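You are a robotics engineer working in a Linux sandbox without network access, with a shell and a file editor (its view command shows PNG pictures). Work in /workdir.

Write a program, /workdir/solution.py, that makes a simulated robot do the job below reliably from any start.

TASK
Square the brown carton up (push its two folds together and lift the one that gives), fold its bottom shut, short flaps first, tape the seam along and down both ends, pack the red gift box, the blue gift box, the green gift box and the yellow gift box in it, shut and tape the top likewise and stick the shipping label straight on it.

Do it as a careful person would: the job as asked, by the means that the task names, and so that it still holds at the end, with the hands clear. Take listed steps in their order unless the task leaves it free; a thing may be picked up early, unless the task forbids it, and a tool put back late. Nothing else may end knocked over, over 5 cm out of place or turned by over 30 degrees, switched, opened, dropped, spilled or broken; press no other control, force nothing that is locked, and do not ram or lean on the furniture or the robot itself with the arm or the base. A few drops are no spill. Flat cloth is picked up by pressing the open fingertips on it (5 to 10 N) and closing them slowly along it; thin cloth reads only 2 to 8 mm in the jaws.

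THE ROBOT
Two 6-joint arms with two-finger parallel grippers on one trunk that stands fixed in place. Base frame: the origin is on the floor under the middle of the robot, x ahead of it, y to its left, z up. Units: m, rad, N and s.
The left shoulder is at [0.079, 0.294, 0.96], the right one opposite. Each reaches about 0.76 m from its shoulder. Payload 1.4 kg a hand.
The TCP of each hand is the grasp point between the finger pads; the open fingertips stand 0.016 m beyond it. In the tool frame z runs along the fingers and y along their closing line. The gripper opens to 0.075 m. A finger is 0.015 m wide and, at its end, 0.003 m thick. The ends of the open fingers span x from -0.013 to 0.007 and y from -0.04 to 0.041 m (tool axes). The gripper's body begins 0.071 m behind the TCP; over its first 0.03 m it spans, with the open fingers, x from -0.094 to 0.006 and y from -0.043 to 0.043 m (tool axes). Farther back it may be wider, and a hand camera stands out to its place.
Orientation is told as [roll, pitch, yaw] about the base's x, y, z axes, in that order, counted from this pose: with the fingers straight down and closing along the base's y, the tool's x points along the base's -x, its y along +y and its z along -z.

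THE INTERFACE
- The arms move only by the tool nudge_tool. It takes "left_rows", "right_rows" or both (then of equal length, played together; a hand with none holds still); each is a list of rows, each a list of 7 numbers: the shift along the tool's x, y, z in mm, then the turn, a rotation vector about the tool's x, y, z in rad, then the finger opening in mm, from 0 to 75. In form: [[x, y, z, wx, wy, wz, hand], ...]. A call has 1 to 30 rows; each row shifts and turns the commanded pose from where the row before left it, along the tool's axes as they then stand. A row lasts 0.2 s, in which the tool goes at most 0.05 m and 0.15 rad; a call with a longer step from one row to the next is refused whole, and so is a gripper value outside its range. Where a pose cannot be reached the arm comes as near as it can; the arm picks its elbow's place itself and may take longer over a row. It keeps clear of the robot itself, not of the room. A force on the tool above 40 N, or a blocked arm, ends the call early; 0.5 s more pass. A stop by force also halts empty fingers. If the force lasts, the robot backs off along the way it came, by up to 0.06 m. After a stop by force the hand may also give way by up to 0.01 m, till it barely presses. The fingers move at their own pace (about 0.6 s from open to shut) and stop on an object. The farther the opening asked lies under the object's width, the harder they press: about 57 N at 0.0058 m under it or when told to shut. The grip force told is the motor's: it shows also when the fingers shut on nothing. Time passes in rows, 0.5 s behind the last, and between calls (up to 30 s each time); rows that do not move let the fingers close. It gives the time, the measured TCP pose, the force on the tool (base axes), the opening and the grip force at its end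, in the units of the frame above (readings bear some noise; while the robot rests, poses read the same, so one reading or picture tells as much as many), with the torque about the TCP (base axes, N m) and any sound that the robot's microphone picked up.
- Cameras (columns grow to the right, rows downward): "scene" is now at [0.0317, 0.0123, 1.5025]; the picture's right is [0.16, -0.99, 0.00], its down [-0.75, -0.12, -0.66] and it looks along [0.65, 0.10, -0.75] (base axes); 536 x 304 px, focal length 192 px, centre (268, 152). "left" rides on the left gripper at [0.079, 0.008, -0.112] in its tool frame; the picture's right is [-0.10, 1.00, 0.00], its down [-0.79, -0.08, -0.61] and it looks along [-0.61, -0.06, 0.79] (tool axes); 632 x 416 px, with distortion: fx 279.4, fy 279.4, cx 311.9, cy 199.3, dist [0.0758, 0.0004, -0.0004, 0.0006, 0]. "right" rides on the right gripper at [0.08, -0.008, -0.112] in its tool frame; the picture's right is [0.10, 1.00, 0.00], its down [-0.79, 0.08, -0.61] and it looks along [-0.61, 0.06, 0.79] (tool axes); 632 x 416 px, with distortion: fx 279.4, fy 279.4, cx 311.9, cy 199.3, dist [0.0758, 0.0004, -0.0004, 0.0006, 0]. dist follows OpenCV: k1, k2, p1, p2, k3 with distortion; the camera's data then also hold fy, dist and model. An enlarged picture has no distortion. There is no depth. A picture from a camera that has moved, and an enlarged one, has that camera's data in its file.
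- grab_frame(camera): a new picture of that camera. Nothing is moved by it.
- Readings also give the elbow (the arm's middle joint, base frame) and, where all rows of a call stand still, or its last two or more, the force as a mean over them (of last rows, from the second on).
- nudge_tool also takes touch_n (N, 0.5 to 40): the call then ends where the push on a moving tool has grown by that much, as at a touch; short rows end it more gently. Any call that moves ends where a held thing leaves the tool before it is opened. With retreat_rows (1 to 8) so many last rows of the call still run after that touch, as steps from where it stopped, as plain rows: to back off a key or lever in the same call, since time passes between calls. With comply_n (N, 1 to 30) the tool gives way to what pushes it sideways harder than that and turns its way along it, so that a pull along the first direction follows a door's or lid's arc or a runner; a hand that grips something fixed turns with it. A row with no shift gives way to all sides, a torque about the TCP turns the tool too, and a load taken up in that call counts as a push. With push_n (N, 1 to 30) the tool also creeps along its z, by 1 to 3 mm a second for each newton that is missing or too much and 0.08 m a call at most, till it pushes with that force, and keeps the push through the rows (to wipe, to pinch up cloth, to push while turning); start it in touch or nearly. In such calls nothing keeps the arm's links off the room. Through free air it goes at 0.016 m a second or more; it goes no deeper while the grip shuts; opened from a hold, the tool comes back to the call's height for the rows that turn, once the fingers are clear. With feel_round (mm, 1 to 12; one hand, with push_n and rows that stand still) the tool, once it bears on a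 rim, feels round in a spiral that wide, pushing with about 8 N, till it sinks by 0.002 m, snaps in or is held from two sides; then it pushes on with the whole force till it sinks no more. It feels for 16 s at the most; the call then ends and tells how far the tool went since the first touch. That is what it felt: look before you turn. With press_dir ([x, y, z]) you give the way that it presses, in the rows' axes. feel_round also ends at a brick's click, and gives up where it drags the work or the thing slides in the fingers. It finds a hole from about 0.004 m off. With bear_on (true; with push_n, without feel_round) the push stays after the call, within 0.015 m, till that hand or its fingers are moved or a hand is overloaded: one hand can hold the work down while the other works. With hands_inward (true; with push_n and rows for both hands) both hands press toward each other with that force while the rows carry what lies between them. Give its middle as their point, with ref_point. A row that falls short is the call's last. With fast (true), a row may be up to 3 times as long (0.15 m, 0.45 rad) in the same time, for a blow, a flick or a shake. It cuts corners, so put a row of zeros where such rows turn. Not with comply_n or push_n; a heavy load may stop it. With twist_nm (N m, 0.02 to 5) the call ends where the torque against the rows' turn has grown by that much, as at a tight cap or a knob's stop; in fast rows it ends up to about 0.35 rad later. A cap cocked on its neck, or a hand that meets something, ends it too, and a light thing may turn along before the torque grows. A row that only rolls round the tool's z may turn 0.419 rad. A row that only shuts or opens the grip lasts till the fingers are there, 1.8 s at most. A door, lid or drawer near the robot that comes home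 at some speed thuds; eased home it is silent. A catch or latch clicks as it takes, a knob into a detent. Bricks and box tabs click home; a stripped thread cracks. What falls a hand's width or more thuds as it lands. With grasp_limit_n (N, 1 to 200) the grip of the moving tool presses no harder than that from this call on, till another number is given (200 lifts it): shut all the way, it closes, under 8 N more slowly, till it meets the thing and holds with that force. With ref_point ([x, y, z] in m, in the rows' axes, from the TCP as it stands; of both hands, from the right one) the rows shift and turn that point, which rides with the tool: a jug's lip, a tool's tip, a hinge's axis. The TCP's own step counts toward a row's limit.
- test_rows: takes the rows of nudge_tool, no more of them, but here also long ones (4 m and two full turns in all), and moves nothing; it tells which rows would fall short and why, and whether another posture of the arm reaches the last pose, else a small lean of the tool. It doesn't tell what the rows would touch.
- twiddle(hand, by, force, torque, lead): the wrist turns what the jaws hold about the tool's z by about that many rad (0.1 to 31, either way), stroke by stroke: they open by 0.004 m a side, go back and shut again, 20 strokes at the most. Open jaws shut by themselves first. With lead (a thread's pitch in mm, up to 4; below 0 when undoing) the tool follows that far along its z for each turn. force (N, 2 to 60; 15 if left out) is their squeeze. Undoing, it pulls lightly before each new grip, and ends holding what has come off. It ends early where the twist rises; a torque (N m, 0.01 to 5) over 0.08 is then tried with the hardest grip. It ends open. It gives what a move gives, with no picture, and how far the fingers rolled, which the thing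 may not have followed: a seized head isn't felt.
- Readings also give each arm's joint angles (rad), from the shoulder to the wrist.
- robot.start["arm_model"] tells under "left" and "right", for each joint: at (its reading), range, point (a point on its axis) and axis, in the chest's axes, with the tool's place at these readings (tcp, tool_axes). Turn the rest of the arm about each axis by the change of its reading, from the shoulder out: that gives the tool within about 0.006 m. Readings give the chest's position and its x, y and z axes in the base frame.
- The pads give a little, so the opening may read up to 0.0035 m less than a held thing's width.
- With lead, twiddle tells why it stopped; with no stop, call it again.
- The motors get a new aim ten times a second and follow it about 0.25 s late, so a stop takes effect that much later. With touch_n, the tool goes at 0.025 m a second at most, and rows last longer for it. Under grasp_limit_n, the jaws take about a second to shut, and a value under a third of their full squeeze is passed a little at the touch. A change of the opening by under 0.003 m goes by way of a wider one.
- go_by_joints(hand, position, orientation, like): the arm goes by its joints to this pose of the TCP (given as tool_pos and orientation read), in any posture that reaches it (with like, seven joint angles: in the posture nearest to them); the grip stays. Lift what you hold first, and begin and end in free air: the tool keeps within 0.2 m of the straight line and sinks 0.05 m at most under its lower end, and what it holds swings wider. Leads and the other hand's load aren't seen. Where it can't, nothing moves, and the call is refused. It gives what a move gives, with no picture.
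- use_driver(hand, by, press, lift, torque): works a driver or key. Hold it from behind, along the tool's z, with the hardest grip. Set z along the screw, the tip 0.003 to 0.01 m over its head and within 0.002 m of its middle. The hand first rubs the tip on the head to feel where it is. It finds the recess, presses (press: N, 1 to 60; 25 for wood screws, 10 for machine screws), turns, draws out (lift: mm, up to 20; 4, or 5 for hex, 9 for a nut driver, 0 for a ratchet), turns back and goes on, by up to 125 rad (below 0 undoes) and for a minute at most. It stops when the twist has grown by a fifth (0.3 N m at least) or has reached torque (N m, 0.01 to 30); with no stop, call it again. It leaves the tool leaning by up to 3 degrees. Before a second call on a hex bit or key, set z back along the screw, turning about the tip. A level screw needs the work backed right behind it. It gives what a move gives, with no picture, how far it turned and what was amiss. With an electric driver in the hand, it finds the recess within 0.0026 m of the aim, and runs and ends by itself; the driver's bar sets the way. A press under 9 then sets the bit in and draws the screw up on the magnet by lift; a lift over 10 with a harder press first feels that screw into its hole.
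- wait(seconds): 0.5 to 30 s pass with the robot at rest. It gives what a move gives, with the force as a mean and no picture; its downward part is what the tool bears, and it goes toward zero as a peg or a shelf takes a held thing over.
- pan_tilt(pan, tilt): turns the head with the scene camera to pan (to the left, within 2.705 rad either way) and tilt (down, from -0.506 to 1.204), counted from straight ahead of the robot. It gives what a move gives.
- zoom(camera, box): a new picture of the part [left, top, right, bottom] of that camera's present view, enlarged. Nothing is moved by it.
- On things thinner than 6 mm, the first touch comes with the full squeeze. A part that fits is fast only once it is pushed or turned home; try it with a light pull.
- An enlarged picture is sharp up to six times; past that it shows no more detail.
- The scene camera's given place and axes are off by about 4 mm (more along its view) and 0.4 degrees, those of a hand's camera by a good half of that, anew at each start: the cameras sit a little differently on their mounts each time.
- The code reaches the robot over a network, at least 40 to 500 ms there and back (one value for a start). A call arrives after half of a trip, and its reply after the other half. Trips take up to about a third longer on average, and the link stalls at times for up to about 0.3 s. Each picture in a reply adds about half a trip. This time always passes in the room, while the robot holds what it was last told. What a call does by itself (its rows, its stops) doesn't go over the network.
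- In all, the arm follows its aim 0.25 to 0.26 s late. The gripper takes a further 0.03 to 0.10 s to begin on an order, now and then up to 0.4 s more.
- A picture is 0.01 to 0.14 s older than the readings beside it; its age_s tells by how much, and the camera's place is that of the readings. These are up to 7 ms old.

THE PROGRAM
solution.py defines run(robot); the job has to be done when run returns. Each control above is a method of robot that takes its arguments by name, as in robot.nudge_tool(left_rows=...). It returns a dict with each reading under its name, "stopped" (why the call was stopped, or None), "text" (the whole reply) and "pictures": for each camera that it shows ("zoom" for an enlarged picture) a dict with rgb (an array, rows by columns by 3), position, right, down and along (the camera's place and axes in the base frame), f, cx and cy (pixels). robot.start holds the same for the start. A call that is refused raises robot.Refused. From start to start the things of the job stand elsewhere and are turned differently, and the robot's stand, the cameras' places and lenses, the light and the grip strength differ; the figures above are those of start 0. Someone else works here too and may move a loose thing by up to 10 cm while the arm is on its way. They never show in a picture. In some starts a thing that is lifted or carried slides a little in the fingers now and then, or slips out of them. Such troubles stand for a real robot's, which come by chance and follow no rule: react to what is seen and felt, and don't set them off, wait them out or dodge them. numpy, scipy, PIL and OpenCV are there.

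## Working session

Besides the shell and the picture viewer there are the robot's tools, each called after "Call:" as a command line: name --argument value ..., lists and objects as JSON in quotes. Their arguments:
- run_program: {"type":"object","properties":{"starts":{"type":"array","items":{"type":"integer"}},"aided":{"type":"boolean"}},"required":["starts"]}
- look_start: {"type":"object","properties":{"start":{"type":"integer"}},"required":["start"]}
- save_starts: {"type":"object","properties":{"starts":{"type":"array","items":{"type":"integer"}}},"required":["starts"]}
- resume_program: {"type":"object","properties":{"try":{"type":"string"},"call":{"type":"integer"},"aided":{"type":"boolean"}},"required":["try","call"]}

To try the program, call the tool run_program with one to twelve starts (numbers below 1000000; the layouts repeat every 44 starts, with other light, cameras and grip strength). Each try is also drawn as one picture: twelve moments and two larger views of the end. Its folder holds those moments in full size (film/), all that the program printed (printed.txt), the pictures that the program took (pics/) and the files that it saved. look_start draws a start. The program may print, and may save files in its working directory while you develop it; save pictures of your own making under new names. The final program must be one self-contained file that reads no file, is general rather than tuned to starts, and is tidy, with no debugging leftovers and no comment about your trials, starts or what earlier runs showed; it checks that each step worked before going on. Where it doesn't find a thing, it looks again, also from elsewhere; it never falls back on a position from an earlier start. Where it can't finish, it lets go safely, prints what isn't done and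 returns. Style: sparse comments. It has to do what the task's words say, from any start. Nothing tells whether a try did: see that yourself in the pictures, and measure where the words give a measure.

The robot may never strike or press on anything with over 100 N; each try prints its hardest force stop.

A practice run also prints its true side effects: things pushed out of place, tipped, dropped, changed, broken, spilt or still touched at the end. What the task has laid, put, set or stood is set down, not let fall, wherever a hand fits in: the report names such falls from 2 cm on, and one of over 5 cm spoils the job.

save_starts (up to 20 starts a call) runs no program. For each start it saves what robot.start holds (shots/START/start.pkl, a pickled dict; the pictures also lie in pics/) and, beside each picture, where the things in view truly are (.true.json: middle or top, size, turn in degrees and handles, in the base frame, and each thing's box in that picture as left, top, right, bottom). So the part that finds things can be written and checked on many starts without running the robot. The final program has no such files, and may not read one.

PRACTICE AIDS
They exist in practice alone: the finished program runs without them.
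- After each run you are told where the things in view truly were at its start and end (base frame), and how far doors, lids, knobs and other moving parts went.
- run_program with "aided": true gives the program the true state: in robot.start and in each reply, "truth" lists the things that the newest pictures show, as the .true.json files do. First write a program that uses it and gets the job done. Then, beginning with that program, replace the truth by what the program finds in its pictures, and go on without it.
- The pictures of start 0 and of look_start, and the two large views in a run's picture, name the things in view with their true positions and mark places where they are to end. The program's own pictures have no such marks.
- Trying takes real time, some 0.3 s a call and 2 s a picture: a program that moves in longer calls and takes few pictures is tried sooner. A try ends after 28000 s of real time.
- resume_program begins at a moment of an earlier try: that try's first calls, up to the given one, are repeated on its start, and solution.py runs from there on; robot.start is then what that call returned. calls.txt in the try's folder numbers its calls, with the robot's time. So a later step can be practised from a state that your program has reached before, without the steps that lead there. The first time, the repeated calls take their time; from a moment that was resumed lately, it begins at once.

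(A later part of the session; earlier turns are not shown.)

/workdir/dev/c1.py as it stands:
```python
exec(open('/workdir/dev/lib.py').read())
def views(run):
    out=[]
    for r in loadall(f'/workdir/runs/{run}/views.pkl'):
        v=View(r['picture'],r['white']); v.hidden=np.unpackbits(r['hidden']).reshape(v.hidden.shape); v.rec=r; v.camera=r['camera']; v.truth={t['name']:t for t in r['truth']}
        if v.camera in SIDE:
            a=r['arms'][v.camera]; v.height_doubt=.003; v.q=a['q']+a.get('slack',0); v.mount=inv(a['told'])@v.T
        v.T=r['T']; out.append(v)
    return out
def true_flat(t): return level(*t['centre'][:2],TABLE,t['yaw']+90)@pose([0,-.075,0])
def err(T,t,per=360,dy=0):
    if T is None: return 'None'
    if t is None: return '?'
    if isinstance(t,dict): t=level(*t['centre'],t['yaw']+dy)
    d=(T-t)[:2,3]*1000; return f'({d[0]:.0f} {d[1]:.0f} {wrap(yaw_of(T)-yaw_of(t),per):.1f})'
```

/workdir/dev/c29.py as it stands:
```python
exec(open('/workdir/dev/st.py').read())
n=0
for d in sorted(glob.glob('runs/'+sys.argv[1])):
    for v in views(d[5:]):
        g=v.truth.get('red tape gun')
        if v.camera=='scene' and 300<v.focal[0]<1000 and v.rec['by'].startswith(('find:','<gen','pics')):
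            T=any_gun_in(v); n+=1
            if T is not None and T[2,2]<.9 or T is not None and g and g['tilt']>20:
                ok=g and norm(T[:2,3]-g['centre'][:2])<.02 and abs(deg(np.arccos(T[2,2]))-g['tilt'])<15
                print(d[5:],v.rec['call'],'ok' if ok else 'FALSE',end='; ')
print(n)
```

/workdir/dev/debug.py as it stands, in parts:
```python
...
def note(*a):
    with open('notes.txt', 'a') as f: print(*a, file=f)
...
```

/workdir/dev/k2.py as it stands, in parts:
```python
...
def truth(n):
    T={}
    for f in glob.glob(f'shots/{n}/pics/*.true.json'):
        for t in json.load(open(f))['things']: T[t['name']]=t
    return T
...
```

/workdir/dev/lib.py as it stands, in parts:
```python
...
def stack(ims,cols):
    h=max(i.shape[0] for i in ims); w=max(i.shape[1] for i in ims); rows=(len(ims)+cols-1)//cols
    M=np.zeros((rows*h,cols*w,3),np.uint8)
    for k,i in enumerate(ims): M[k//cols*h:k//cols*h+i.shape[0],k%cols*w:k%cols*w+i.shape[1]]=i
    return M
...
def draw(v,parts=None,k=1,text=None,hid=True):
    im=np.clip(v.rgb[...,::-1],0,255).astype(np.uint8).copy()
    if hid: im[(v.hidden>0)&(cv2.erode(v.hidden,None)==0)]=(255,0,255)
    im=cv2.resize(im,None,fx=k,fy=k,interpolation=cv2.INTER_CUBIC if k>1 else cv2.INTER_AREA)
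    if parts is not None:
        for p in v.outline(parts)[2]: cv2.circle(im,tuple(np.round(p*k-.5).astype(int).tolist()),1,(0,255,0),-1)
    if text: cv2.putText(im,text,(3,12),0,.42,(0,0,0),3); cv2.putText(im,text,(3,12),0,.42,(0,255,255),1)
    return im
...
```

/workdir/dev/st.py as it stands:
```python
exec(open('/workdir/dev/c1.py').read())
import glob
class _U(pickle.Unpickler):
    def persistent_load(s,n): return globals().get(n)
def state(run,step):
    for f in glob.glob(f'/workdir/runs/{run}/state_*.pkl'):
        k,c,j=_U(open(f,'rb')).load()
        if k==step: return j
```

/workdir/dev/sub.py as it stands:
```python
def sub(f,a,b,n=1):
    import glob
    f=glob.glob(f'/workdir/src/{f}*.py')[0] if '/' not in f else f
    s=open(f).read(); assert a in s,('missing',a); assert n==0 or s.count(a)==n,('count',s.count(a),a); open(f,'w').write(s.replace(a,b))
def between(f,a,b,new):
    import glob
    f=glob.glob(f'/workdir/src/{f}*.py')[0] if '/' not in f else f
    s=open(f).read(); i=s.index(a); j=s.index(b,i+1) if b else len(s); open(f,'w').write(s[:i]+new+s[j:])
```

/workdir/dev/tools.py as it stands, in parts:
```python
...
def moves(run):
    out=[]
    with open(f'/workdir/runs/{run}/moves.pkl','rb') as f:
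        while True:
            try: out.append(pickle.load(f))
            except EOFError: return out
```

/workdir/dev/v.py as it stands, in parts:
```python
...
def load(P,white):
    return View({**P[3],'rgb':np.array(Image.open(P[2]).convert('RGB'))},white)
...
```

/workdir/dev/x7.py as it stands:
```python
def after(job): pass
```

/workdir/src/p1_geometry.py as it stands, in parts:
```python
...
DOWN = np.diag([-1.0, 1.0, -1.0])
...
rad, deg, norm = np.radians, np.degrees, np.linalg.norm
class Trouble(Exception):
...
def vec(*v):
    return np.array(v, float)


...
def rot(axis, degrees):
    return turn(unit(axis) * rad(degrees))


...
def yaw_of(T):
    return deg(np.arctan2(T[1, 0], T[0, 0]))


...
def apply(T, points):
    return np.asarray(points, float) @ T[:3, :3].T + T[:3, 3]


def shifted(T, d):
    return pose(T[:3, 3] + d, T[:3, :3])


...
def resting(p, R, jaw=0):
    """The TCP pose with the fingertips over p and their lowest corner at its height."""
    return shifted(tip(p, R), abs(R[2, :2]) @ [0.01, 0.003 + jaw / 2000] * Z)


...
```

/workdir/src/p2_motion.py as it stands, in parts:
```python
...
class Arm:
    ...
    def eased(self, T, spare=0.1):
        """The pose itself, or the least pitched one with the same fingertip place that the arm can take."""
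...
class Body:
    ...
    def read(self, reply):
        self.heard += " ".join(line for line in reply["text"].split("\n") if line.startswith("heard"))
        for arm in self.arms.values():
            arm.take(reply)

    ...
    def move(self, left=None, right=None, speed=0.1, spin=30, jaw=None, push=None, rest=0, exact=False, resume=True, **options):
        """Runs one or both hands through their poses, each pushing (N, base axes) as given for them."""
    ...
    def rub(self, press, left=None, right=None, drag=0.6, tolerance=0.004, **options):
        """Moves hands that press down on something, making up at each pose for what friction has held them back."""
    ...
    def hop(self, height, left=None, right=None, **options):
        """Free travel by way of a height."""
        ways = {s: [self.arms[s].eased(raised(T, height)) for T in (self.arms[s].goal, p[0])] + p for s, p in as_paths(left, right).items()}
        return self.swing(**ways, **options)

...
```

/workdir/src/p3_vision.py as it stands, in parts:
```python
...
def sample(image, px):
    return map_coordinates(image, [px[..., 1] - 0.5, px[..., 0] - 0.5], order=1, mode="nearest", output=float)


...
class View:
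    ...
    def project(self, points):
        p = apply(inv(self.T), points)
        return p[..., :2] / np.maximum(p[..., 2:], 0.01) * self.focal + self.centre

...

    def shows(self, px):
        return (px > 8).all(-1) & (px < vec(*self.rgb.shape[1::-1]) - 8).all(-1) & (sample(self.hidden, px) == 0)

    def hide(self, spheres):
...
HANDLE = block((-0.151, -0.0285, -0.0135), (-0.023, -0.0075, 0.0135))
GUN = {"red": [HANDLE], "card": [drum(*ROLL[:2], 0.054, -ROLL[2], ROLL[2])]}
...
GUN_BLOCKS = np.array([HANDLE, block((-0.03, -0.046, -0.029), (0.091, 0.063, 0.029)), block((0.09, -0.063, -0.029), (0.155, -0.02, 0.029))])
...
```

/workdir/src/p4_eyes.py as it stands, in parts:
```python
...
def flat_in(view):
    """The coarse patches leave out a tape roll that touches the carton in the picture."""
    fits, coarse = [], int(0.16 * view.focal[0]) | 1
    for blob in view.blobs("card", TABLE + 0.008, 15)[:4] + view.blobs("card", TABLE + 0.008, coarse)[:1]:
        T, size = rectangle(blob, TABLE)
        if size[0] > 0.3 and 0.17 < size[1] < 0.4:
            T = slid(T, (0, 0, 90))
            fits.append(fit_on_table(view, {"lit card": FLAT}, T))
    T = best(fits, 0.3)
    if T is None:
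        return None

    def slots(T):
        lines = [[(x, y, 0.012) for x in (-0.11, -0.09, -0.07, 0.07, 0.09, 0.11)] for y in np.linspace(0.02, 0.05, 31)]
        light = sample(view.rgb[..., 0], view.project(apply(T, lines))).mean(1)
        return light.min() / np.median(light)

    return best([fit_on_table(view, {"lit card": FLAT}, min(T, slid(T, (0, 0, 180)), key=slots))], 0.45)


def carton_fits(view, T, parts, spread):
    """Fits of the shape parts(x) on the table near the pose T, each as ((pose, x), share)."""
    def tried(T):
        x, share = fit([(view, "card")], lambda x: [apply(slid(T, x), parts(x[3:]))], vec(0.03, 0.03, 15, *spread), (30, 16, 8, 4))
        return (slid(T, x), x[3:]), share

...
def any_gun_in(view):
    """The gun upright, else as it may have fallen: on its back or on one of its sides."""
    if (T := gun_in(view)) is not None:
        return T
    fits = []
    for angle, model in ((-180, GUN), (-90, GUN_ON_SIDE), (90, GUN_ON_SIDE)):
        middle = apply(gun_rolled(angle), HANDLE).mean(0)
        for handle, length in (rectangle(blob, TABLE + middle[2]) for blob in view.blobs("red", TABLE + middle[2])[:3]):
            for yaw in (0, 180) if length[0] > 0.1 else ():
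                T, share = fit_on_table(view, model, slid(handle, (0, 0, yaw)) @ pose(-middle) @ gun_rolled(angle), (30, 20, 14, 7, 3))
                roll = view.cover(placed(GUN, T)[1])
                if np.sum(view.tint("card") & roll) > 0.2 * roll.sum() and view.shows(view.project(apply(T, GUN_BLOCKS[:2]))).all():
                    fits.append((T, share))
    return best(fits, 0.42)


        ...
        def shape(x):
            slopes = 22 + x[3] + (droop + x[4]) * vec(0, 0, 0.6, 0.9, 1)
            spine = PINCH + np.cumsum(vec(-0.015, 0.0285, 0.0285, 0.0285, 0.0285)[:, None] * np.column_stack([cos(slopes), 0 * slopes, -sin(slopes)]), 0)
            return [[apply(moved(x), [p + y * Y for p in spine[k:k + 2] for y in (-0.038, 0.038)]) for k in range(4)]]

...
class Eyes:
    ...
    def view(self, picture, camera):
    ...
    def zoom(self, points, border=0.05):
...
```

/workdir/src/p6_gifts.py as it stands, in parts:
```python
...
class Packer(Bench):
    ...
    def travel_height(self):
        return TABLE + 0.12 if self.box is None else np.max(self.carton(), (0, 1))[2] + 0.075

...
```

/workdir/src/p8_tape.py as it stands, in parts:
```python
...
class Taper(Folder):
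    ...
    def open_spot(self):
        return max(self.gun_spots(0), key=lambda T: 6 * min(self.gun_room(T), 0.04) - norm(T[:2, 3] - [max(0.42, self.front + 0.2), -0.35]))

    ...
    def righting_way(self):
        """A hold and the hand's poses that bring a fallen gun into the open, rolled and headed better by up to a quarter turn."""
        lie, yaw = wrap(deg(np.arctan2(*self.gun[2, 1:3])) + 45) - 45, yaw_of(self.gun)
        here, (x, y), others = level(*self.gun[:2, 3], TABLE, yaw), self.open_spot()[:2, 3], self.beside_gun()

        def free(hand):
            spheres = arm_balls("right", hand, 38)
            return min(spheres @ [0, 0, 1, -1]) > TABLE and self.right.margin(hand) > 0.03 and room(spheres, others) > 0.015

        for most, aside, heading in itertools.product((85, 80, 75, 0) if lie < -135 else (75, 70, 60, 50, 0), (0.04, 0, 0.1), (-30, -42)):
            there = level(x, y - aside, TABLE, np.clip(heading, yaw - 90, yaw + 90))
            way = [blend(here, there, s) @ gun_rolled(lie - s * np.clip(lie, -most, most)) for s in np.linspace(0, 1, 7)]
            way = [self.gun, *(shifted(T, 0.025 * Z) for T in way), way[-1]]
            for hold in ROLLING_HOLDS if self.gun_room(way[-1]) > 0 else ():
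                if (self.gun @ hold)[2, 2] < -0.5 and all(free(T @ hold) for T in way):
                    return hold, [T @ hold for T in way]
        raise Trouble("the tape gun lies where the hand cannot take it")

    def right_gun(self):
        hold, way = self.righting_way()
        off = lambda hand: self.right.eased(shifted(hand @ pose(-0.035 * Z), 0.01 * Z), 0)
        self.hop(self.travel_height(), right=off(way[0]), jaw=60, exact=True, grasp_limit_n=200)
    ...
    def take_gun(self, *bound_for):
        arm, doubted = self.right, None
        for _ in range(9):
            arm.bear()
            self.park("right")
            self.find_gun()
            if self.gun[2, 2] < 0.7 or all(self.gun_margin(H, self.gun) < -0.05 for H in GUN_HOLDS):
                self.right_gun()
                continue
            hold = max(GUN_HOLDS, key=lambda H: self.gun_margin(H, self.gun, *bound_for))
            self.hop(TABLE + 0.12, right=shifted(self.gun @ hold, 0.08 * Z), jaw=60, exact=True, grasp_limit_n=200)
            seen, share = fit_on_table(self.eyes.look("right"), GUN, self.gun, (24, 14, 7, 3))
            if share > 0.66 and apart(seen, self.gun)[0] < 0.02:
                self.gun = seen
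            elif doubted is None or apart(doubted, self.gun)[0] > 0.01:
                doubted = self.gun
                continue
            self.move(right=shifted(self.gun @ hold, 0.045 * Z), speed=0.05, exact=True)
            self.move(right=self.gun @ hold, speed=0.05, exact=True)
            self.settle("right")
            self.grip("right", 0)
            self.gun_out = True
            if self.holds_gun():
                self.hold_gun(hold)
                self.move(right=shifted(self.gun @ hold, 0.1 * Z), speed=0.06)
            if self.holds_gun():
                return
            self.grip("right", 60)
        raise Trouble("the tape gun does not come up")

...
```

View /tmp/a.png

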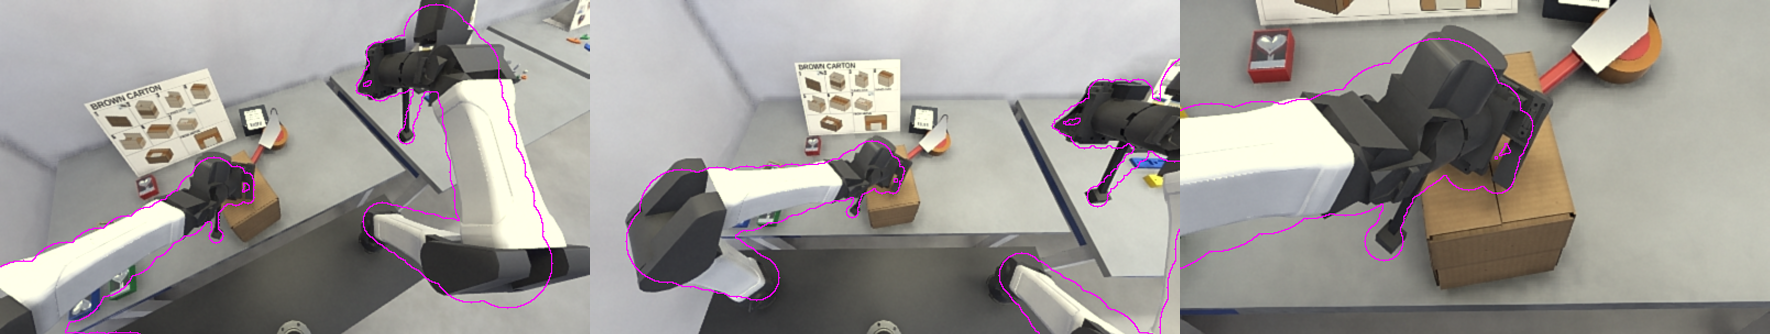

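```bash
cd /workdir && cat > /tmp/e.py <<'E'
exec(open('/workdir/dev/sub.py').read())
sub('p3','''    def shows(self, px):
        return (px > 8).all(-1) & (px < vec(*self.rgb.shape[1::-1]) - 8).all(-1) & (sample(self.hidden, px) == 0)
''','''    def frames(self, px):
        return (px > 8).all(-1) & (px < vec(*self.rgb.shape[1::-1]) - 8).all(-1)

    def shows(self, px):
        return self.frames(px) & (sample(self.hidden, px) == 0)
''')
sub('p4','view.shows(view.project(apply(T, GUN_BLOCKS[:2])))','view.frames(view.project(apply(T, GUN_BLOCKS[:2])))')
sub('p4','for yaw in (0, 180) if length[0] > 0.1 else ():','for yaw in (0, 180) if length[0] > max(0.06, 1.7 * length[1]) else ():')
sub('p8_','''        raise Trouble("the tape gun lies where the hand cannot take it")

    def right_gun(self):
        hold, way = self.righting_way()
''','''        return None

    def draw_gun_out(self):
        """Draws a gun that no hold reaches toward the open, with the fingertips pressed on its roll."""
        roll, way = apply(self.gun, GUN["card"][0]), (self.open_spot() - self.gun)[:3, 3] * [1, 1, 0] - 0.04 * Y
        top = vec(*roll.mean(0)[:2], roll[:, 2].max() + 0.005)
        hand = lambda share, up=0.0: self.right.eased(resting(top + share * way + up * Z, rot(Y, -20) @ DOWN))
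        self.hop(self.travel_height(), right=hand(0, 0.04), jaw=15, exact=True)
        self.move(right=hand(0), speed=0.03, push={"right": -3 * Z})
        self.rub(9, right=[hand(share) for share in np.linspace(0.1, 0.7, 7)], speed=0.04)
        self.right.goal, self.gun_out = self.right.at, True
        self.move(right=self.right.eased(shifted(self.right.at, 0.05 * Z)), speed=0.05)

    def right_gun(self, hold, way):
''')
sub('p8_','''                self.right_gun()
                continue
''','''                if plan := self.righting_way():
                    self.right_gun(*plan)
                else:
                    self.draw_gun_out()
                continue
''')
E
python3 /tmp/e.py; timeout 500 python3 dev/c29.py '072_start104' | cut -c1-900; timeout 300 python3 dev/c29.py '065_start3[138]' | cut -c1-600
cat > dev/x13.py <<'E'
RUN,CALL,STEP='072_start104',287,7
def load_state(start):
    import glob
    for f in glob.glob(f'/workdir/runs/{RUN}/state_*.pkl'):
        k,c,job=_U(open(f,'rb')).load()
        if k==STEP: break
    SPY.calls=CALL
    with open(f'/workdir/runs/{RUN}/moves.pkl','rb') as h:
        while (m:=pickle.load(h))['call']<CALL: pass
    for s,a in job.arms.items(): a.__dict__.update(m['arms'][s])
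    job.gun_out=True
    return k,job
UPTO=9; TRIES=1
def _told(f):
    def g(job,*a):
        def tell(w):
            job.eyes.zoom(job.gun[:3,3],.25); g=SPY.truth.get('red tape gun')
            note('  ## gun',w,fm(job.gun[:3,3]),round(yaw_of(job.gun)),round(deg(np.arctan2(*job.gun[2,1:3]))),g and (fm(g['centre']),g['yaw'],g['tilt']))
        tell('before'); f(job,*a); tell('after')
    return g
Taper.right_gun=_told(Taper.right_gun); Taper.draw_gun_out=_told(Taper.draw_gun_out)
E
```

```text
072_start104 304 FALSE; 072_start104 305 FALSE; 072_start104 343 FALSE; 072_start104 349 FALSE; 072_start104 350 FALSE; 072_start104 386 FALSE; 072_start104 393 FALSE; 45
39
```

```bash
cd /workdir && cat dev/c29.py && cat dev/c27.py && cat dev/x13.py && cat dev/mk.sh && ls
```

```text
exec(open('/workdir/dev/st.py').read())
n=0
for d in sorted(glob.glob('runs/'+sys.argv[1])):
    for v in views(d[5:]):
        g=v.truth.get('red tape gun')
        if v.camera=='scene' and 300<v.focal[0]<1000 and v.rec['by'].startswith(('find:','<gen','pics')):
            T=any_gun_in(v); n+=1
            if T is not None and T[2,2]<.9 or T is not None and g and g['tilt']>20:
                ok=g and norm(T[:2,3]-g['centre'][:2])<.02 and abs(deg(np.arccos(T[2,2]))-g['tilt'])<15
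                print(d[5:],v.rec['call'],'ok' if ok else 'FALSE',end='; ')
print(n)
exec(open('/workdir/dev/st.py').read())
_b=best
def best(f,l):
    global F
    F=list(f); return _b(F,l)
ims=[]
for v in views(sys.argv[1]):
    g=v.truth.get('red tape gun')
    if v.camera=='scene' and v.focal[0]>300 and 236<v.rec['call']<241:
        any_gun_in(v)
        for T,s in F:
            ims.append(draw(v,[apply(T,p) for p in (HANDLE,GUN['card'][0])],1.4)); print(v.rec['call'],round(deg(np.arctan2(*T[2,1:3]))),round(s,2),T[:3,3])
cv2.imwrite('/tmp/a.png',stack(ims,2))
RUN,CALL,STEP='072_start104',287,7
def load_state(start):
    import glob
    for f in glob.glob(f'/workdir/runs/{RUN}/state_*.pkl'):
        k,c,job=_U(open(f,'rb')).load()
        if k==STEP: break
    SPY.calls=CALL
    with open(f'/workdir/runs/{RUN}/moves.pkl','rb') as h:
        while (m:=pickle.load(h))['call']<CALL: pass
    for s,a in job.arms.items(): a.__dict__.update(m['arms'][s])
    job.gun_out=True
    return k,job
UPTO=9; TRIES=1
def _told(f):
    def g(job,*a):
        def tell(w):
            job.eyes.zoom(job.gun[:3,3],.25); g=SPY.truth.get('red tape gun')
            note('  ## gun',w,fm(job.gun[:3,3]),round(yaw_of(job.gun)),round(deg(np.arctan2(*job.gun[2,1:3]))),g and (fm(g['centre']),g['yaw'],g['tilt']))
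        tell('before'); f(job,*a); tell('after')
    return g
Taper.right_gun=_told(Taper.right_gun); Taper.draw_gun_out=_told(Taper.draw_gun_out)
#!/bin/bash
# mk.sh extra files...: builds solution.py
cd /workdir; cat src/p*.py dev/debug.py "$@" > solution.py
dev
m.png
m2.png
pics
runs
shots
solution.py
solution_069.py
src
src_bak_047
src_bak_055
src_bak_059
src_bak_063
src_bak_069
start0
```

```bash
cd /workdir && grep -n "def \|^class " src/p4_eyes.py src/p8_tape.py src/p3_vision.py
```

```text
src/p4_eyes.py:4:def best(fits, least):
src/p4_eyes.py:9:def near_robot(p):
src/p4_eyes.py:13:def flat_in(view):
src/p4_eyes.py:25:    def slots(T):
src/p4_eyes.py:33:def carton_fits(view, T, parts, spread):
src/p4_eyes.py:35:    def tried(T):
src/p4_eyes.py:47:def tube_in(view, flat):
src/p4_eyes.py:57:def carton_in(view, poses, upper, lower):
src/p4_eyes.py:63:def gift_patches(view, colour, z):
src/p4_eyes.py:70:def gift_fit(view, name, T, floor, tipping=0.001, doubt=0.0):
src/p4_eyes.py:71:    def moved(x):
src/p4_eyes.py:81:def gift_in(view, colour, where):
src/p4_eyes.py:83:    def starts(floor):
src/p4_eyes.py:94:def gift_near(view, colour, T):
src/p4_eyes.py:100:def gun_in(view):
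src/p4_eyes.py:110:def any_gun_in(view):
src/p4_eyes.py:126:def held_gun_in(view, T, model, angles, depths, reaches):
src/p4_eyes.py:128:    def tried(angle, depth):
src/p4_eyes.py:137:def label_in(view, z=LABEL_HEIGHT):
src/p4_eyes.py:138:    def barcode(T):
src/p4_eyes.py:149:def held_label_in(view, T):
src/p4_eyes.py:151:    def moved(x):
src/p4_eyes.py:154:    def tried(droop):
src/p4_eyes.py:155:        def shape(x):
src/p4_eyes.py:166:def leaflet_in(view, known):
src/p4_eyes.py:176:def table_edges_in(view, things):
src/p4_eyes.py:178:    def steps(xs, ys, axis):
src/p4_eyes.py:190:def camera_mount(side):
src/p4_eyes.py:195:def viewpoints(arm, middle, other_arm, count=9):
src/p4_eyes.py:211:class Eyes:
src/p4_eyes.py:212:    def __init__(self, robot, body):
src/p4_eyes.py:218:    def view(self, picture, camera):
src/p4_eyes.py:229:    def look(self, camera="scene"):
src/p4_eyes.py:232:    def face(self, pan=0.0, tilt=1.0):
src/p4_eyes.py:236:    def zoom(self, points, border=0.05):
src/p4_eyes.py:245:    def calibrate_head(self, view, flat):
src/p4_eyes.py:253:    def calibrate_arm(self, arm, views, flat):
src/p8_tape.py:13:def sway(u):
src/p8_tape.py:18:class Taper(Folder):
src/p8_tape.py:19:    def hold_gun(self, hold):
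src/p8_tape.py:23:    def holds_gun(self):
src/p8_tape.py:26:    def need_gun(self):
src/p8_tape.py:30:    def gun_margin(self, hold, *places):
src/p8_tape.py:33:    def gun_spots(self, yaw):
src/p8_tape.py:36:    def beside_gun(self):
src/p8_tape.py:39:    def gun_room(self, T):
src/p8_tape.py:42:    def open_spot(self):
src/p8_tape.py:45:    def gun_rest(self, holds=TAPING_HOLDS):
src/p8_tape.py:47:        def handy(T):
src/p8_tape.py:53:    def righting_way(self):
src/p8_tape.py:58:        def free(hand):
src/p8_tape.py:71:    def draw_gun_out(self):
src/p8_tape.py:82:    def right_gun(self, hold, way):
src/p8_tape.py:98:    def take_gun(self, *bound_for):
src/p8_tape.py:131:    def gun_way(self):
src/p8_tape.py:141:    def lay_gun(self, place):
src/p8_tape.py:165:    def rest_gun(self):
src/p8_tape.py:169:    def put_gun_back(self):
src/p8_tape.py:173:    def check_hold(self):
src/p8_tape.py:180:    def see_seam(self):
src/p8_tape.py:190:    def see_gun(self):
src/p8_tape.py:198:    def seam(self):
src/p8_tape.py:202:    def roller(self):
src/p8_tape.py:205:    def gun_pose(self, u, w, pitch, skew=0):
src/p8_tape.py:208:    def gun_leeway(self, gun):
src/p8_tape.py:212:    def gun_at(self, u, w, pitch):
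src/p8_tape.py:222:    def run_roller(self, slope, press, stations):
src/p8_tape.py:237:    def need_tape(self, rips):
src/p8_tape.py:243:    def fly_roller(self, *stations):
src/p8_tape.py:247:    def bear_down(self, force, along=0.0):
src/p8_tape.py:250:    def inch(self, step, flatten=0.0):
src/p8_tape.py:259:    def press_tail(self, end, pitch):
src/p8_tape.py:280:    def tape_far_end(self):
src/p8_tape.py:297:    def tape_top(self):
src/p8_tape.py:314:    def tape_near_end(self):
src/p8_tape.py:326:    def tape_seam(self):
src/p8_tape.py:348:    def lift_gun_off(self):
src/p3_vision.py:8:def white_of(rgb):
src/p3_vision.py:14:def sample(image, px):
src/p3_vision.py:18:def fill(image, px, value=1):
src/p3_vision.py:23:def patches(mask):
src/p3_vision.py:28:class View:
src/p3_vision.py:31:    def __init__(self, picture, white):
src/p3_vision.py:44:    def blank(self):
src/p3_vision.py:47:    def project(self, points):
src/p3_vision.py:51:    def on_level(self, px, z):
src/p3_vision.py:56:    def frames(self, px):
src/p3_vision.py:59:    def shows(self, px):
src/p3_vision.py:62:    def hide(self, spheres):
src/p3_vision.py:67:    def tint(self, name):
src/p3_vision.py:85:    def blobs(self, name, z, least=1):
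src/p3_vision.py:90:    def cover(self, parts):
src/p3_vision.py:96:    def outline(self, parts):
src/p3_vision.py:114:    def match(self, parts, mask, reach):
src/p3_vision.py:127:def fit(targets, shape, spread, reaches=(14, 7, 3)):
src/p3_vision.py:133:    def misses(x):
src/p3_vision.py:137:    def cost(x):
src/p3_vision.py:148:def fit_on_table(view, model, T, reaches=(14, 7, 3)):
src/p3_vision.py:155:def placed(model, T):
src/p3_vision.py:159:def rectangle(points, z):
src/p3_vision.py:189:def carton_parts(upper=OPEN, lower=OPEN, corner=90):
src/p3_vision.py:202:def gun_rolled(angle):
src/p3_vision.py:209:def lying(angle):
src/p3_vision.py:214:def sheet(half, y0, z0, y1, z1):
```

```bash
cd /workdir && sed -n 100,125p src/p4_eyes.py && sed -n 1,180p src/p8_tape.py && sed -n 196,214p src/p3_vision.py && cat dev/st.py
```

```text
def gun_in(view):
    fits, red = [], [rectangle(blob, GUN_HEIGHT) for blob in view.blobs("red", GUN_HEIGHT + ROLL[2])[:8]]
    for (hub, size), (handle, length) in itertools.permutations(red, 2):
        d = (hub - handle)[:3, 3]
        if 0.06 < size[1] <= size[0] < 0.09 and length[0] > 0.09 and 0.1 < norm(d) < 0.18:
            T = level(*hub[:3, 3], deg(np.arctan2(d[1], d[0])) - 8) @ pose(-ROLL * [1, 1, 0])
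            fits.append(fit_on_table(view, GUN, T))
    return best(fits, 0.35)


def any_gun_in(view):
    """The gun upright, else as it may have fallen: on its back or on one of its sides."""
    if (T := gun_in(view)) is not None:
        return T
    fits = []
    for angle, model in ((-180, GUN), (-90, GUN_ON_SIDE), (90, GUN_ON_SIDE)):
        middle = apply(gun_rolled(angle), HANDLE).mean(0)
        for handle, length in (rectangle(blob, TABLE + middle[2]) for blob in view.blobs("red", TABLE + middle[2])[:3]):
            for yaw in (0, 180) if length[0] > max(0.06, 1.7 * length[1]) else ():
                T, share = fit_on_table(view, model, slid(handle, (0, 0, yaw)) @ pose(-middle) @ gun_rolled(angle), (30, 20, 14, 7, 3))
                roll = view.cover(placed(GUN, T)[1])
                if np.sum(view.tint("card") & roll) > 0.2 * roll.sum() and view.frames(view.project(apply(T, GUN_BLOCKS[:2]))).all():
                    fits.append((T, share))
    return best(fits, 0.42)




# ---------------------------------------------------------------- taping

GUN_HOLDS = [tip(GRASP - 0.02 * Z, rot(Y, -lean) @ DOWN) for lean in (22, 27, 17, 32, 38, 12, 45, 7, 2, 52)]
TAPING_HOLDS = GUN_HOLDS[:5]
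ROLLING_HOLDS = [pose(GRASP - (0.04 if face == 180 else 0.02) * X, rot(X, face)) @ tip(-0.012 * Z, rot(Y, -lean) @ rot(Z, flip) @ DOWN)
                 for flip in (0, 180) for lean in (20, 10, 0, -10) for face in (0, 90, 180, 270)]
END = HALF[0] + BOARD
SAG = 0.006


def sway(u):
    """How far the loaded wrist gives way sideways as the roller nears the robot."""
    return np.interp(u, (0.02, 0.1), (0, 0.0055))


class Taper(Folder):
    def hold_gun(self, hold):
        self.hold = hold
        self.right.bear(3.8, apply(inv(hold), 0.015 * X), apply(inv(hold), ROLLER))

    def holds_gun(self):
        return self.right.jaw < 15 < self.right.width < 32

    def need_gun(self):
        if not self.holds_gun():
            raise Trouble("the tape gun has slipped out of the fingers")

    def gun_margin(self, hold, *places):
        return min(0.04, self.right.margin(*(shifted(T @ hold, up * Z) for T in places for up in (0, 0.115))))

    def gun_spots(self, yaw):
        return [level(x, y, GUN_HEIGHT, yaw) for x in np.arange(max(0.38, self.front + 0.12), 0.58, 0.015) for y in np.arange(-0.55, -0.26, 0.02)]

    def beside_gun(self):
        return self.things()[len(GUN_BLOCKS):] + self.carton()

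    def gun_room(self, T):
        return room(apply(T, grid((-0.15, 0.155), (-0.063, 0.063))), self.beside_gun())

    def open_spot(self):
        return max(self.gun_spots(0), key=lambda T: 6 * min(self.gun_room(T), 0.04) - norm(T[:2, 3] - [max(0.42, self.front + 0.2), -0.35]))

    def gun_rest(self, holds=TAPING_HOLDS):
        """Where the gun waits: in its own place, or in the nearest one that is out of the carton's way and suits one of the holds."""
        def handy(T):
            return room(apply(self.place, WORK_AREA), apply(T, GUN_BLOCKS)) > 0.015 and any(self.gun_margin(hold, T) > 0.02 for hold in holds)

        spots = sorted(self.gun_spots(np.clip(yaw_of(self.home), -10, 15)), key=lambda T: apart(T, self.home))
        return self.home if handy(self.home) else next((T for T in spots if self.gun_room(T) > 0.015 and handy(slid(T, (-0.01, 0.02, 0)))), self.home)

    def righting_way(self):
        """A hold and the hand's poses that bring a fallen gun into the open, rolled and headed better by up to a quarter turn."""
        lie, yaw = wrap(deg(np.arctan2(*self.gun[2, 1:3])) + 45) - 45, yaw_of(self.gun)
        here, (x, y), others = level(*self.gun[:2, 3], TABLE, yaw), self.open_spot()[:2, 3], self.beside_gun()

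        def free(hand):
            spheres = arm_balls("right", hand, 38)
            return min(spheres @ [0, 0, 1, -1]) > TABLE and self.right.margin(hand) > 0.03 and room(spheres, others) > 0.015

        for most, aside, heading in itertools.product((85, 80, 75, 0) if lie < -135 else (75, 70, 60, 50, 0), (0.04, 0, 0.1), (-30, -42)):
            there = level(x, y - aside, TABLE, np.clip(heading, yaw - 90, yaw + 90))
            way = [blend(here, there, s) @ gun_rolled(lie - s * np.clip(lie, -most, most)) for s in np.linspace(0, 1, 7)]
            way = [self.gun, *(shifted(T, 0.025 * Z) for T in way), way[-1]]
            for hold in ROLLING_HOLDS if self.gun_room(way[-1]) > 0 else ():
                if (self.gun @ hold)[2, 2] < -0.5 and all(free(T @ hold) for T in way):
                    return hold, [T @ hold for T in way]
        return None

    def draw_gun_out(self):
        """Draws a gun that no hold reaches toward the open, with the fingertips pressed on its roll."""
        roll, way = apply(self.gun, GUN["card"][0]), (self.open_spot() - self.gun)[:3, 3] * [1, 1, 0] - 0.04 * Y
        top = vec(*roll.mean(0)[:2], roll[:, 2].max() + 0.005)
        hand = lambda share, up=0.0: self.right.eased(resting(top + share * way + up * Z, rot(Y, -20) @ DOWN))
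        self.hop(self.travel_height(), right=hand(0, 0.04), jaw=15, exact=True)
        self.move(right=hand(0), speed=0.03, push={"right": -3 * Z})
        self.rub(9, right=[hand(share) for share in np.linspace(0.1, 0.7, 7)], speed=0.04)
        self.right.goal, self.gun_out = self.right.at, True
        self.move(right=self.right.eased(shifted(self.right.at, 0.05 * Z)), speed=0.05)

    def right_gun(self, hold, way):
        off = lambda hand: self.right.eased(shifted(hand @ pose(-0.035 * Z), 0.01 * Z), 0)
        self.hop(self.travel_height(), right=off(way[0]), jaw=60, exact=True, grasp_limit_n=200)
        self.settle("right")
        self.move(right=way[0], speed=0.03, exact=True)
        if self.grip("right", 0) > 15:
            self.hold_gun(hold)
            self.gun, self.gun_out = way[-1] @ inv(hold), True
            with contextlib.suppress(Trouble):
                self.move(right=way[1:-1], speed=0.05, spin=20)
                self.move(right=way[-1], speed=0.02)
            self.right.bear()
            self.move(right=self.right.goal, exact=True)
        self.open_slowly("right", (26, 30, 34, 38, 44, 50))
        self.move(right=off(self.right.goal), speed=0.04)

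    def take_gun(self, *bound_for):
        arm, doubted = self.right, None
        for _ in range(9):
            arm.bear()
            self.park("right")
            self.find_gun()
            if self.gun[2, 2] < 0.7 or all(self.gun_margin(H, self.gun) < -0.05 for H in GUN_HOLDS):
                if plan := self.righting_way():
                    self.right_gun(*plan)
                else:
                    self.draw_gun_out()
                continue
            hold = max(GUN_HOLDS, key=lambda H: self.gun_margin(H, self.gun, *bound_for))
            self.hop(TABLE + 0.12, right=shifted(self.gun @ hold, 0.08 * Z), jaw=60, exact=True, grasp_limit_n=200)
            seen, share = fit_on_table(self.eyes.look("right"), GUN, self.gun, (24, 14, 7, 3))
            if share > 0.66 and apart(seen, self.gun)[0] < 0.02:
                self.gun = seen
            elif doubted is None or apart(doubted, self.gun)[0] > 0.01:
                doubted = self.gun
                continue
            self.move(right=shifted(self.gun @ hold, 0.045 * Z), speed=0.05, exact=True)
            self.move(right=self.gun @ hold, speed=0.05, exact=True)
            self.settle("right")
            self.grip("right", 0)
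            self.gun_out = True
            if self.holds_gun():
                self.hold_gun(hold)
                self.move(right=shifted(self.gun @ hold, 0.1 * Z), speed=0.06)
            if self.holds_gun():
                return
            self.grip("right", 60)
        raise Trouble("the tape gun does not come up")

    def gun_way(self):
        """Poses by which the gun is turned upright, low over a free part of the table, and raised beside the carton."""
        spot = self.open_spot()
        start, end = (joints_for("right", T) for T in (shifted(spot @ self.hold, 0.1 * Z), self.gun_at(-0.15, 0.04, 55)))
        way = []
        for share, up in ((0, 0.09), (0.25, 0.04), (0.5, 0.04), (0.75, 0.04), (0.85, self.seam()[2, 3] - TABLE + 0.02)):
            R = (fk("right", start + share * (end - start) * [-0.7, 1, 1, 1, 1, 1]) @ inv(self.hold))[:3, :3]
            way.append(pose([*spot[:2, 3], TABLE + up - (GUN_BLOCKS @ R[2]).min()], R) @ self.hold)
        return way

    def lay_gun(self, place):
        for _ in range(4):
            if not self.holds_gun():
                self.take_gun(place)
            spot = place if self.gun_margin(self.hold, place) > -0.02 else self.gun_rest([self.hold])
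            hand = spot @ self.hold
            upright = (self.right.goal @ inv(self.hold))[2, 2] < 0.5
            self.swing(right=(self.gun_way()[::-1] if upright else []) + [shifted(hand, 0.1 * Z)], speed=0.15)
            if self.holds_gun():
                self.move(right=shifted(hand, 0.015 * Z), speed=0.06, exact=True)
            if self.holds_gun():
                self.move(right=hand, speed=0.02)
            self.right.bear()
            self.move(right=self.right.goal, exact=True)
            self.open_slowly("right", (26, 32, 40, 50, 60))
            self.move(right=self.right.eased(raised(self.right.goal, TABLE + 0.1), 0), speed=0.06)
            self.park("right")
            self.gun = spot
            self.find_gun()
            if within(self.gun, place, 0.028, 18):
                self.gun_out = not within(self.gun, self.home, 0.028, 18)
                return
        raise Trouble("the tape gun does not lie in its place")

    def rest_gun(self):
        if self.holds_gun() or self.gun_out or self.gun_rest() is not self.home:
            self.lay_gun(self.gun_rest())

    def put_gun_back(self):
        if self.gun_out:
            self.lay_gun(self.home)

    def check_hold(self):
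        """The hand's camera shows whether the gun has slid in the fingers since it was taken up."""
        T = self.right.at @ inv(self.hold)
        seen = held_gun_in(self.eyes.look("right"), T, {"red": [HANDLE]}, range(0, 41, 8), (0, 0.01, 0.02), (30, 16, 7, 3))
        if self.holds_gun() and not within(seen, T, 0.018, 8):
            self.hold_gun(inv(seen) @ self.right.at)

    def see_seam(self):
        for end, angles in ((1, upper), (-1, lower)):
            flap = block((0.003 - half, -BOARD / 2, 0), (half - 0.003, BOARD / 2, end * FLAP))
            flaps[end].append(apply(frame @ pose(end * hinge * Z, rot(X, -end * angles[k])), flap))
    return np.array(walls + flaps[1] + flaps[-1])


def gun_rolled(angle):
    """The gun as it rests on the level 0 when it is rolled about its handle by this angle."""
    shell = np.concatenate([HANDLE, *GUN_WITH_TAPE["tape"][:2]]) * [1, 1, 1.15]
    rests = [pose(-(shell @ R[2]).min() * Z, R) for R in (rot(Y, pitch) @ rot(X, angle) for pitch in range(-30, 11))]
    return min(rests, key=lambda T: apply(T, 0.015 * X)[2])


def lying(angle):
    """The pose of the carton, opened by this angle, in the frame of the flat one."""
    return pose([0, 0.072 - HALF[1] * cos(angle), BOARD + HALF[1] * sin(angle)], axes(-X, Y))


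def sheet(half, y0, z0, y1, z1):
exec(open('/workdir/dev/c1.py').read())
import glob
class _U(pickle.Unpickler):
    def persistent_load(s,n): return globals().get(n)
def state(run,step):
    for f in glob.glob(f'/workdir/runs/{run}/state_*.pkl'):
        k,c,j=_U(open(f,'rb')).load()
        if k==step: return j
```

```bash
cd /workdir && rm -f /tmp/a.png && cat > dev/c30.py <<'E'
exec(open('/workdir/dev/st.py').read())
ims=[]
for v in views(sys.argv[1]):
    g=v.truth.get('red tape gun')
    if v.camera=='scene' and v.rec['call'] in (304,305,349):
        T=any_gun_in(v)
        if T is not None:
            ims.append(draw(v,[apply(T,p) for p in (HANDLE,GUN['card'][0])],1.4)); print(v.rec['call'],round(deg(np.arctan2(*T[2,1:3]))),round(yaw_of(T)),T[:3,3],g)
cv2.imwrite('/tmp/a.png',stack(ims,2))
E
python3 dev/c30.py 072_start104
```

```text
304 -180 -49 [ 0.5999 -0.1898  0.7676] {'name': 'red tape gun', 'centre': [0.598, -0.2, 0.775], 'size': [0.307, 0.125, 0.058], 'yaw': -51.0, 'tilt': 165, 'foot_top_z': [0.714, 0.836], 'handles': [[0.552, -0.117, 0.767]]}
305 -180 -50 [ 0.5983 -0.1891  0.7676] {'name': 'red tape gun', 'centre': [0.598, -0.2, 0.775], 'size': [0.307, 0.125, 0.058], 'yaw': -51.0, 'tilt': 165, 'foot_top_z': [0.714, 0.836], 'handles': [[0.552, -0.117, 0.767]]}
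349 -180 -49 [ 0.6003 -0.19    0.7676] {'name': 'red tape gun', 'centre': [0.598, -0.2, 0.775], 'size': [0.307, 0.125, 0.058], 'yaw': -51.0, 'tilt': 165, 'foot_top_z': [0.714, 0.836], 'handles': [[0.552, -0.117, 0.767]]}
```

View /tmp/a.png

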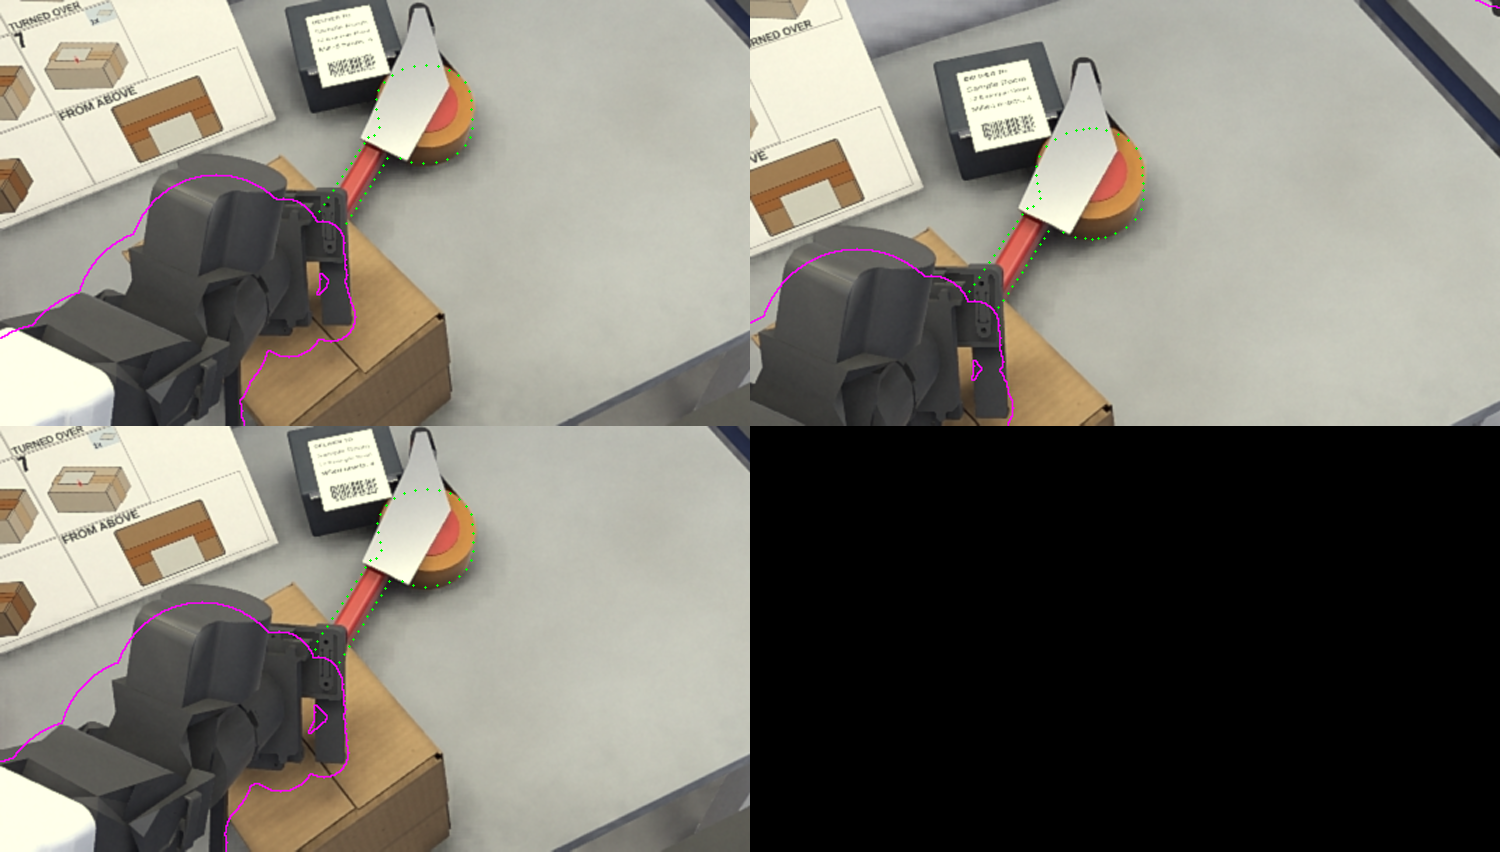

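```bash
cd /workdir && bash dev/mk.sh dev/x7.py dev/x13.py && python3 -c "import ast;ast.parse(open('solution.py').read())" && echo ok
```

```text
ok
```

Call:
resume_program --try "072_start104" --call 287 --aided true

```text
start 104: the program ran to its end; ended at 1056 s after 200 calls; force stops 0; side effects: none; picture: runs/073_start104/film.png
truly, at the start (base frame, m): brown carton middle [0.374, 0.057, 0.742], turned -14.0 degrees; red gift box middle [0.616, 0.304, 0.756], turned -86.0 degrees; brown carton inside top [0.364, 0.019, 0.818], turned -14.0 degrees; blue gift box middle [0.339, 0.305, 0.756], turned 81.0 degrees; green gift box middle [0.501, 0.222, 0.756], turned -14.0 degrees; yellow gift box middle [0.52, 0.392, 0.756], turned 78.0 degrees; shipping label middle [0.717, -0.185, 0.815], turned -100.0 degrees; brown carton left bottom flap middle [0.32, -0.011, 0.748], turned to 0.0 degrees (shut 90.0, open 0.0); brown carton front bottom flap middle [0.353, -0.024, 0.742], turned to 0.0 degrees (shut 90.0, open 0.0); brown carton left wall middle [0.34, 0.066, 0.748], turned to 2.0 degrees (shut 90.0, open 0.0); brown carton left top flap middle [0.36, 0.144, 0.748], turned to 0.0 degrees (shut 90.0, open 0.0); brown carton front top flap middle [0.395, 0.139, 0.742], turned to 0.0 degrees (shut 90.0, open 0.0); brown carton back bottom flap middle [0.499, -0.061, 0.751], turned to 0.0 degrees (shut 90.0, open 0.0); brown carton back wall middle [0.519, 0.02, 0.751], turned to 178.0 degrees (shut 90.0, open 0.0); brown carton back top flap middle [0.54, 0.101, 0.751], turned to 0.0 degrees (shut 90.0, open 0.0); red tape gun middle [0.493, -0.259, 0.769], turned 25.0 degrees
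truly, at the end (base frame, m): brown carton middle [0.364, 0.051, 0.861], turned -162.0 degrees; red gift box middle [0.616, 0.304, 0.756], turned -86.0 degrees; brown carton inside top [0.388, -0.022, 0.901], turned -162.0 degrees; blue gift box middle [0.304, 0.506, 0.756], turned 89.0 degrees; green gift box middle [0.306, 0.405, 0.756], turned -91.0 degrees; yellow gift box middle [0.484, 0.451, 0.756], turned 69.0 degrees; shipping label middle [0.717, -0.185, 0.815], turned -100.0 degrees; brown carton back bottom flap middle [0.395, -0.06, 0.907], turned to 90.1 degrees (shut 90.0, open 0.0); brown carton back wall middle [0.407, -0.097, 0.861], turned to 91.7 degrees (shut 90.0, open 0.0); brown carton right bottom flap middle [0.316, -0.046, 0.903], turned to 90.0 degrees (shut 90.0, open 0.0); brown carton front bottom flap middle [0.376, 0.015, 0.907], turned to 90.3 degrees (shut 90.0, open 0.0); brown carton right wall middle [0.279, -0.057, 0.861], turned to 88.3 degrees (shut 90.0, open 0.0)
truly, parts that move: brown carton left bottom flap turns from 90 (shut) to 0 (open) degrees: 0 at the start, 0 to 136.1 on the way, 90 at the end; brown carton front bottom flap turns from 90 (shut) to 0 (open) degrees: 0 at the start, -1.5 to 90.3 on the way, 90.3 at the end; brown carton left wall turns from 90 (shut) to 0 (open) degrees: 2 at the start, 2 to 135 on the way, 88.3 at the end; brown carton left top flap turns from 90 (shut) to 0 (open) degrees: 0 at the start, 0 to 0.4 on the way, 0.1 at the end; brown carton front top flap turns from 90 (shut) to 0 (open) degrees: 0 at the start, -2.8 to 4.1 on the way, 0.6 at the end; brown carton back bottom flap turns from 90 (shut) to 0 (open) degrees: 0 at the start, -1.5 to 90.3 on the way, 90.1 at the end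; brown carton back wall turns from 90 (shut) to 0 (open) degrees: 178 at the start, 45 to 178 on the way, 91.7 at the end; brown carton back top flap turns from 90 (shut) to 0 (open) degrees: 0 at the start, -1 to 3.4 on the way, 0.8 at the end
```

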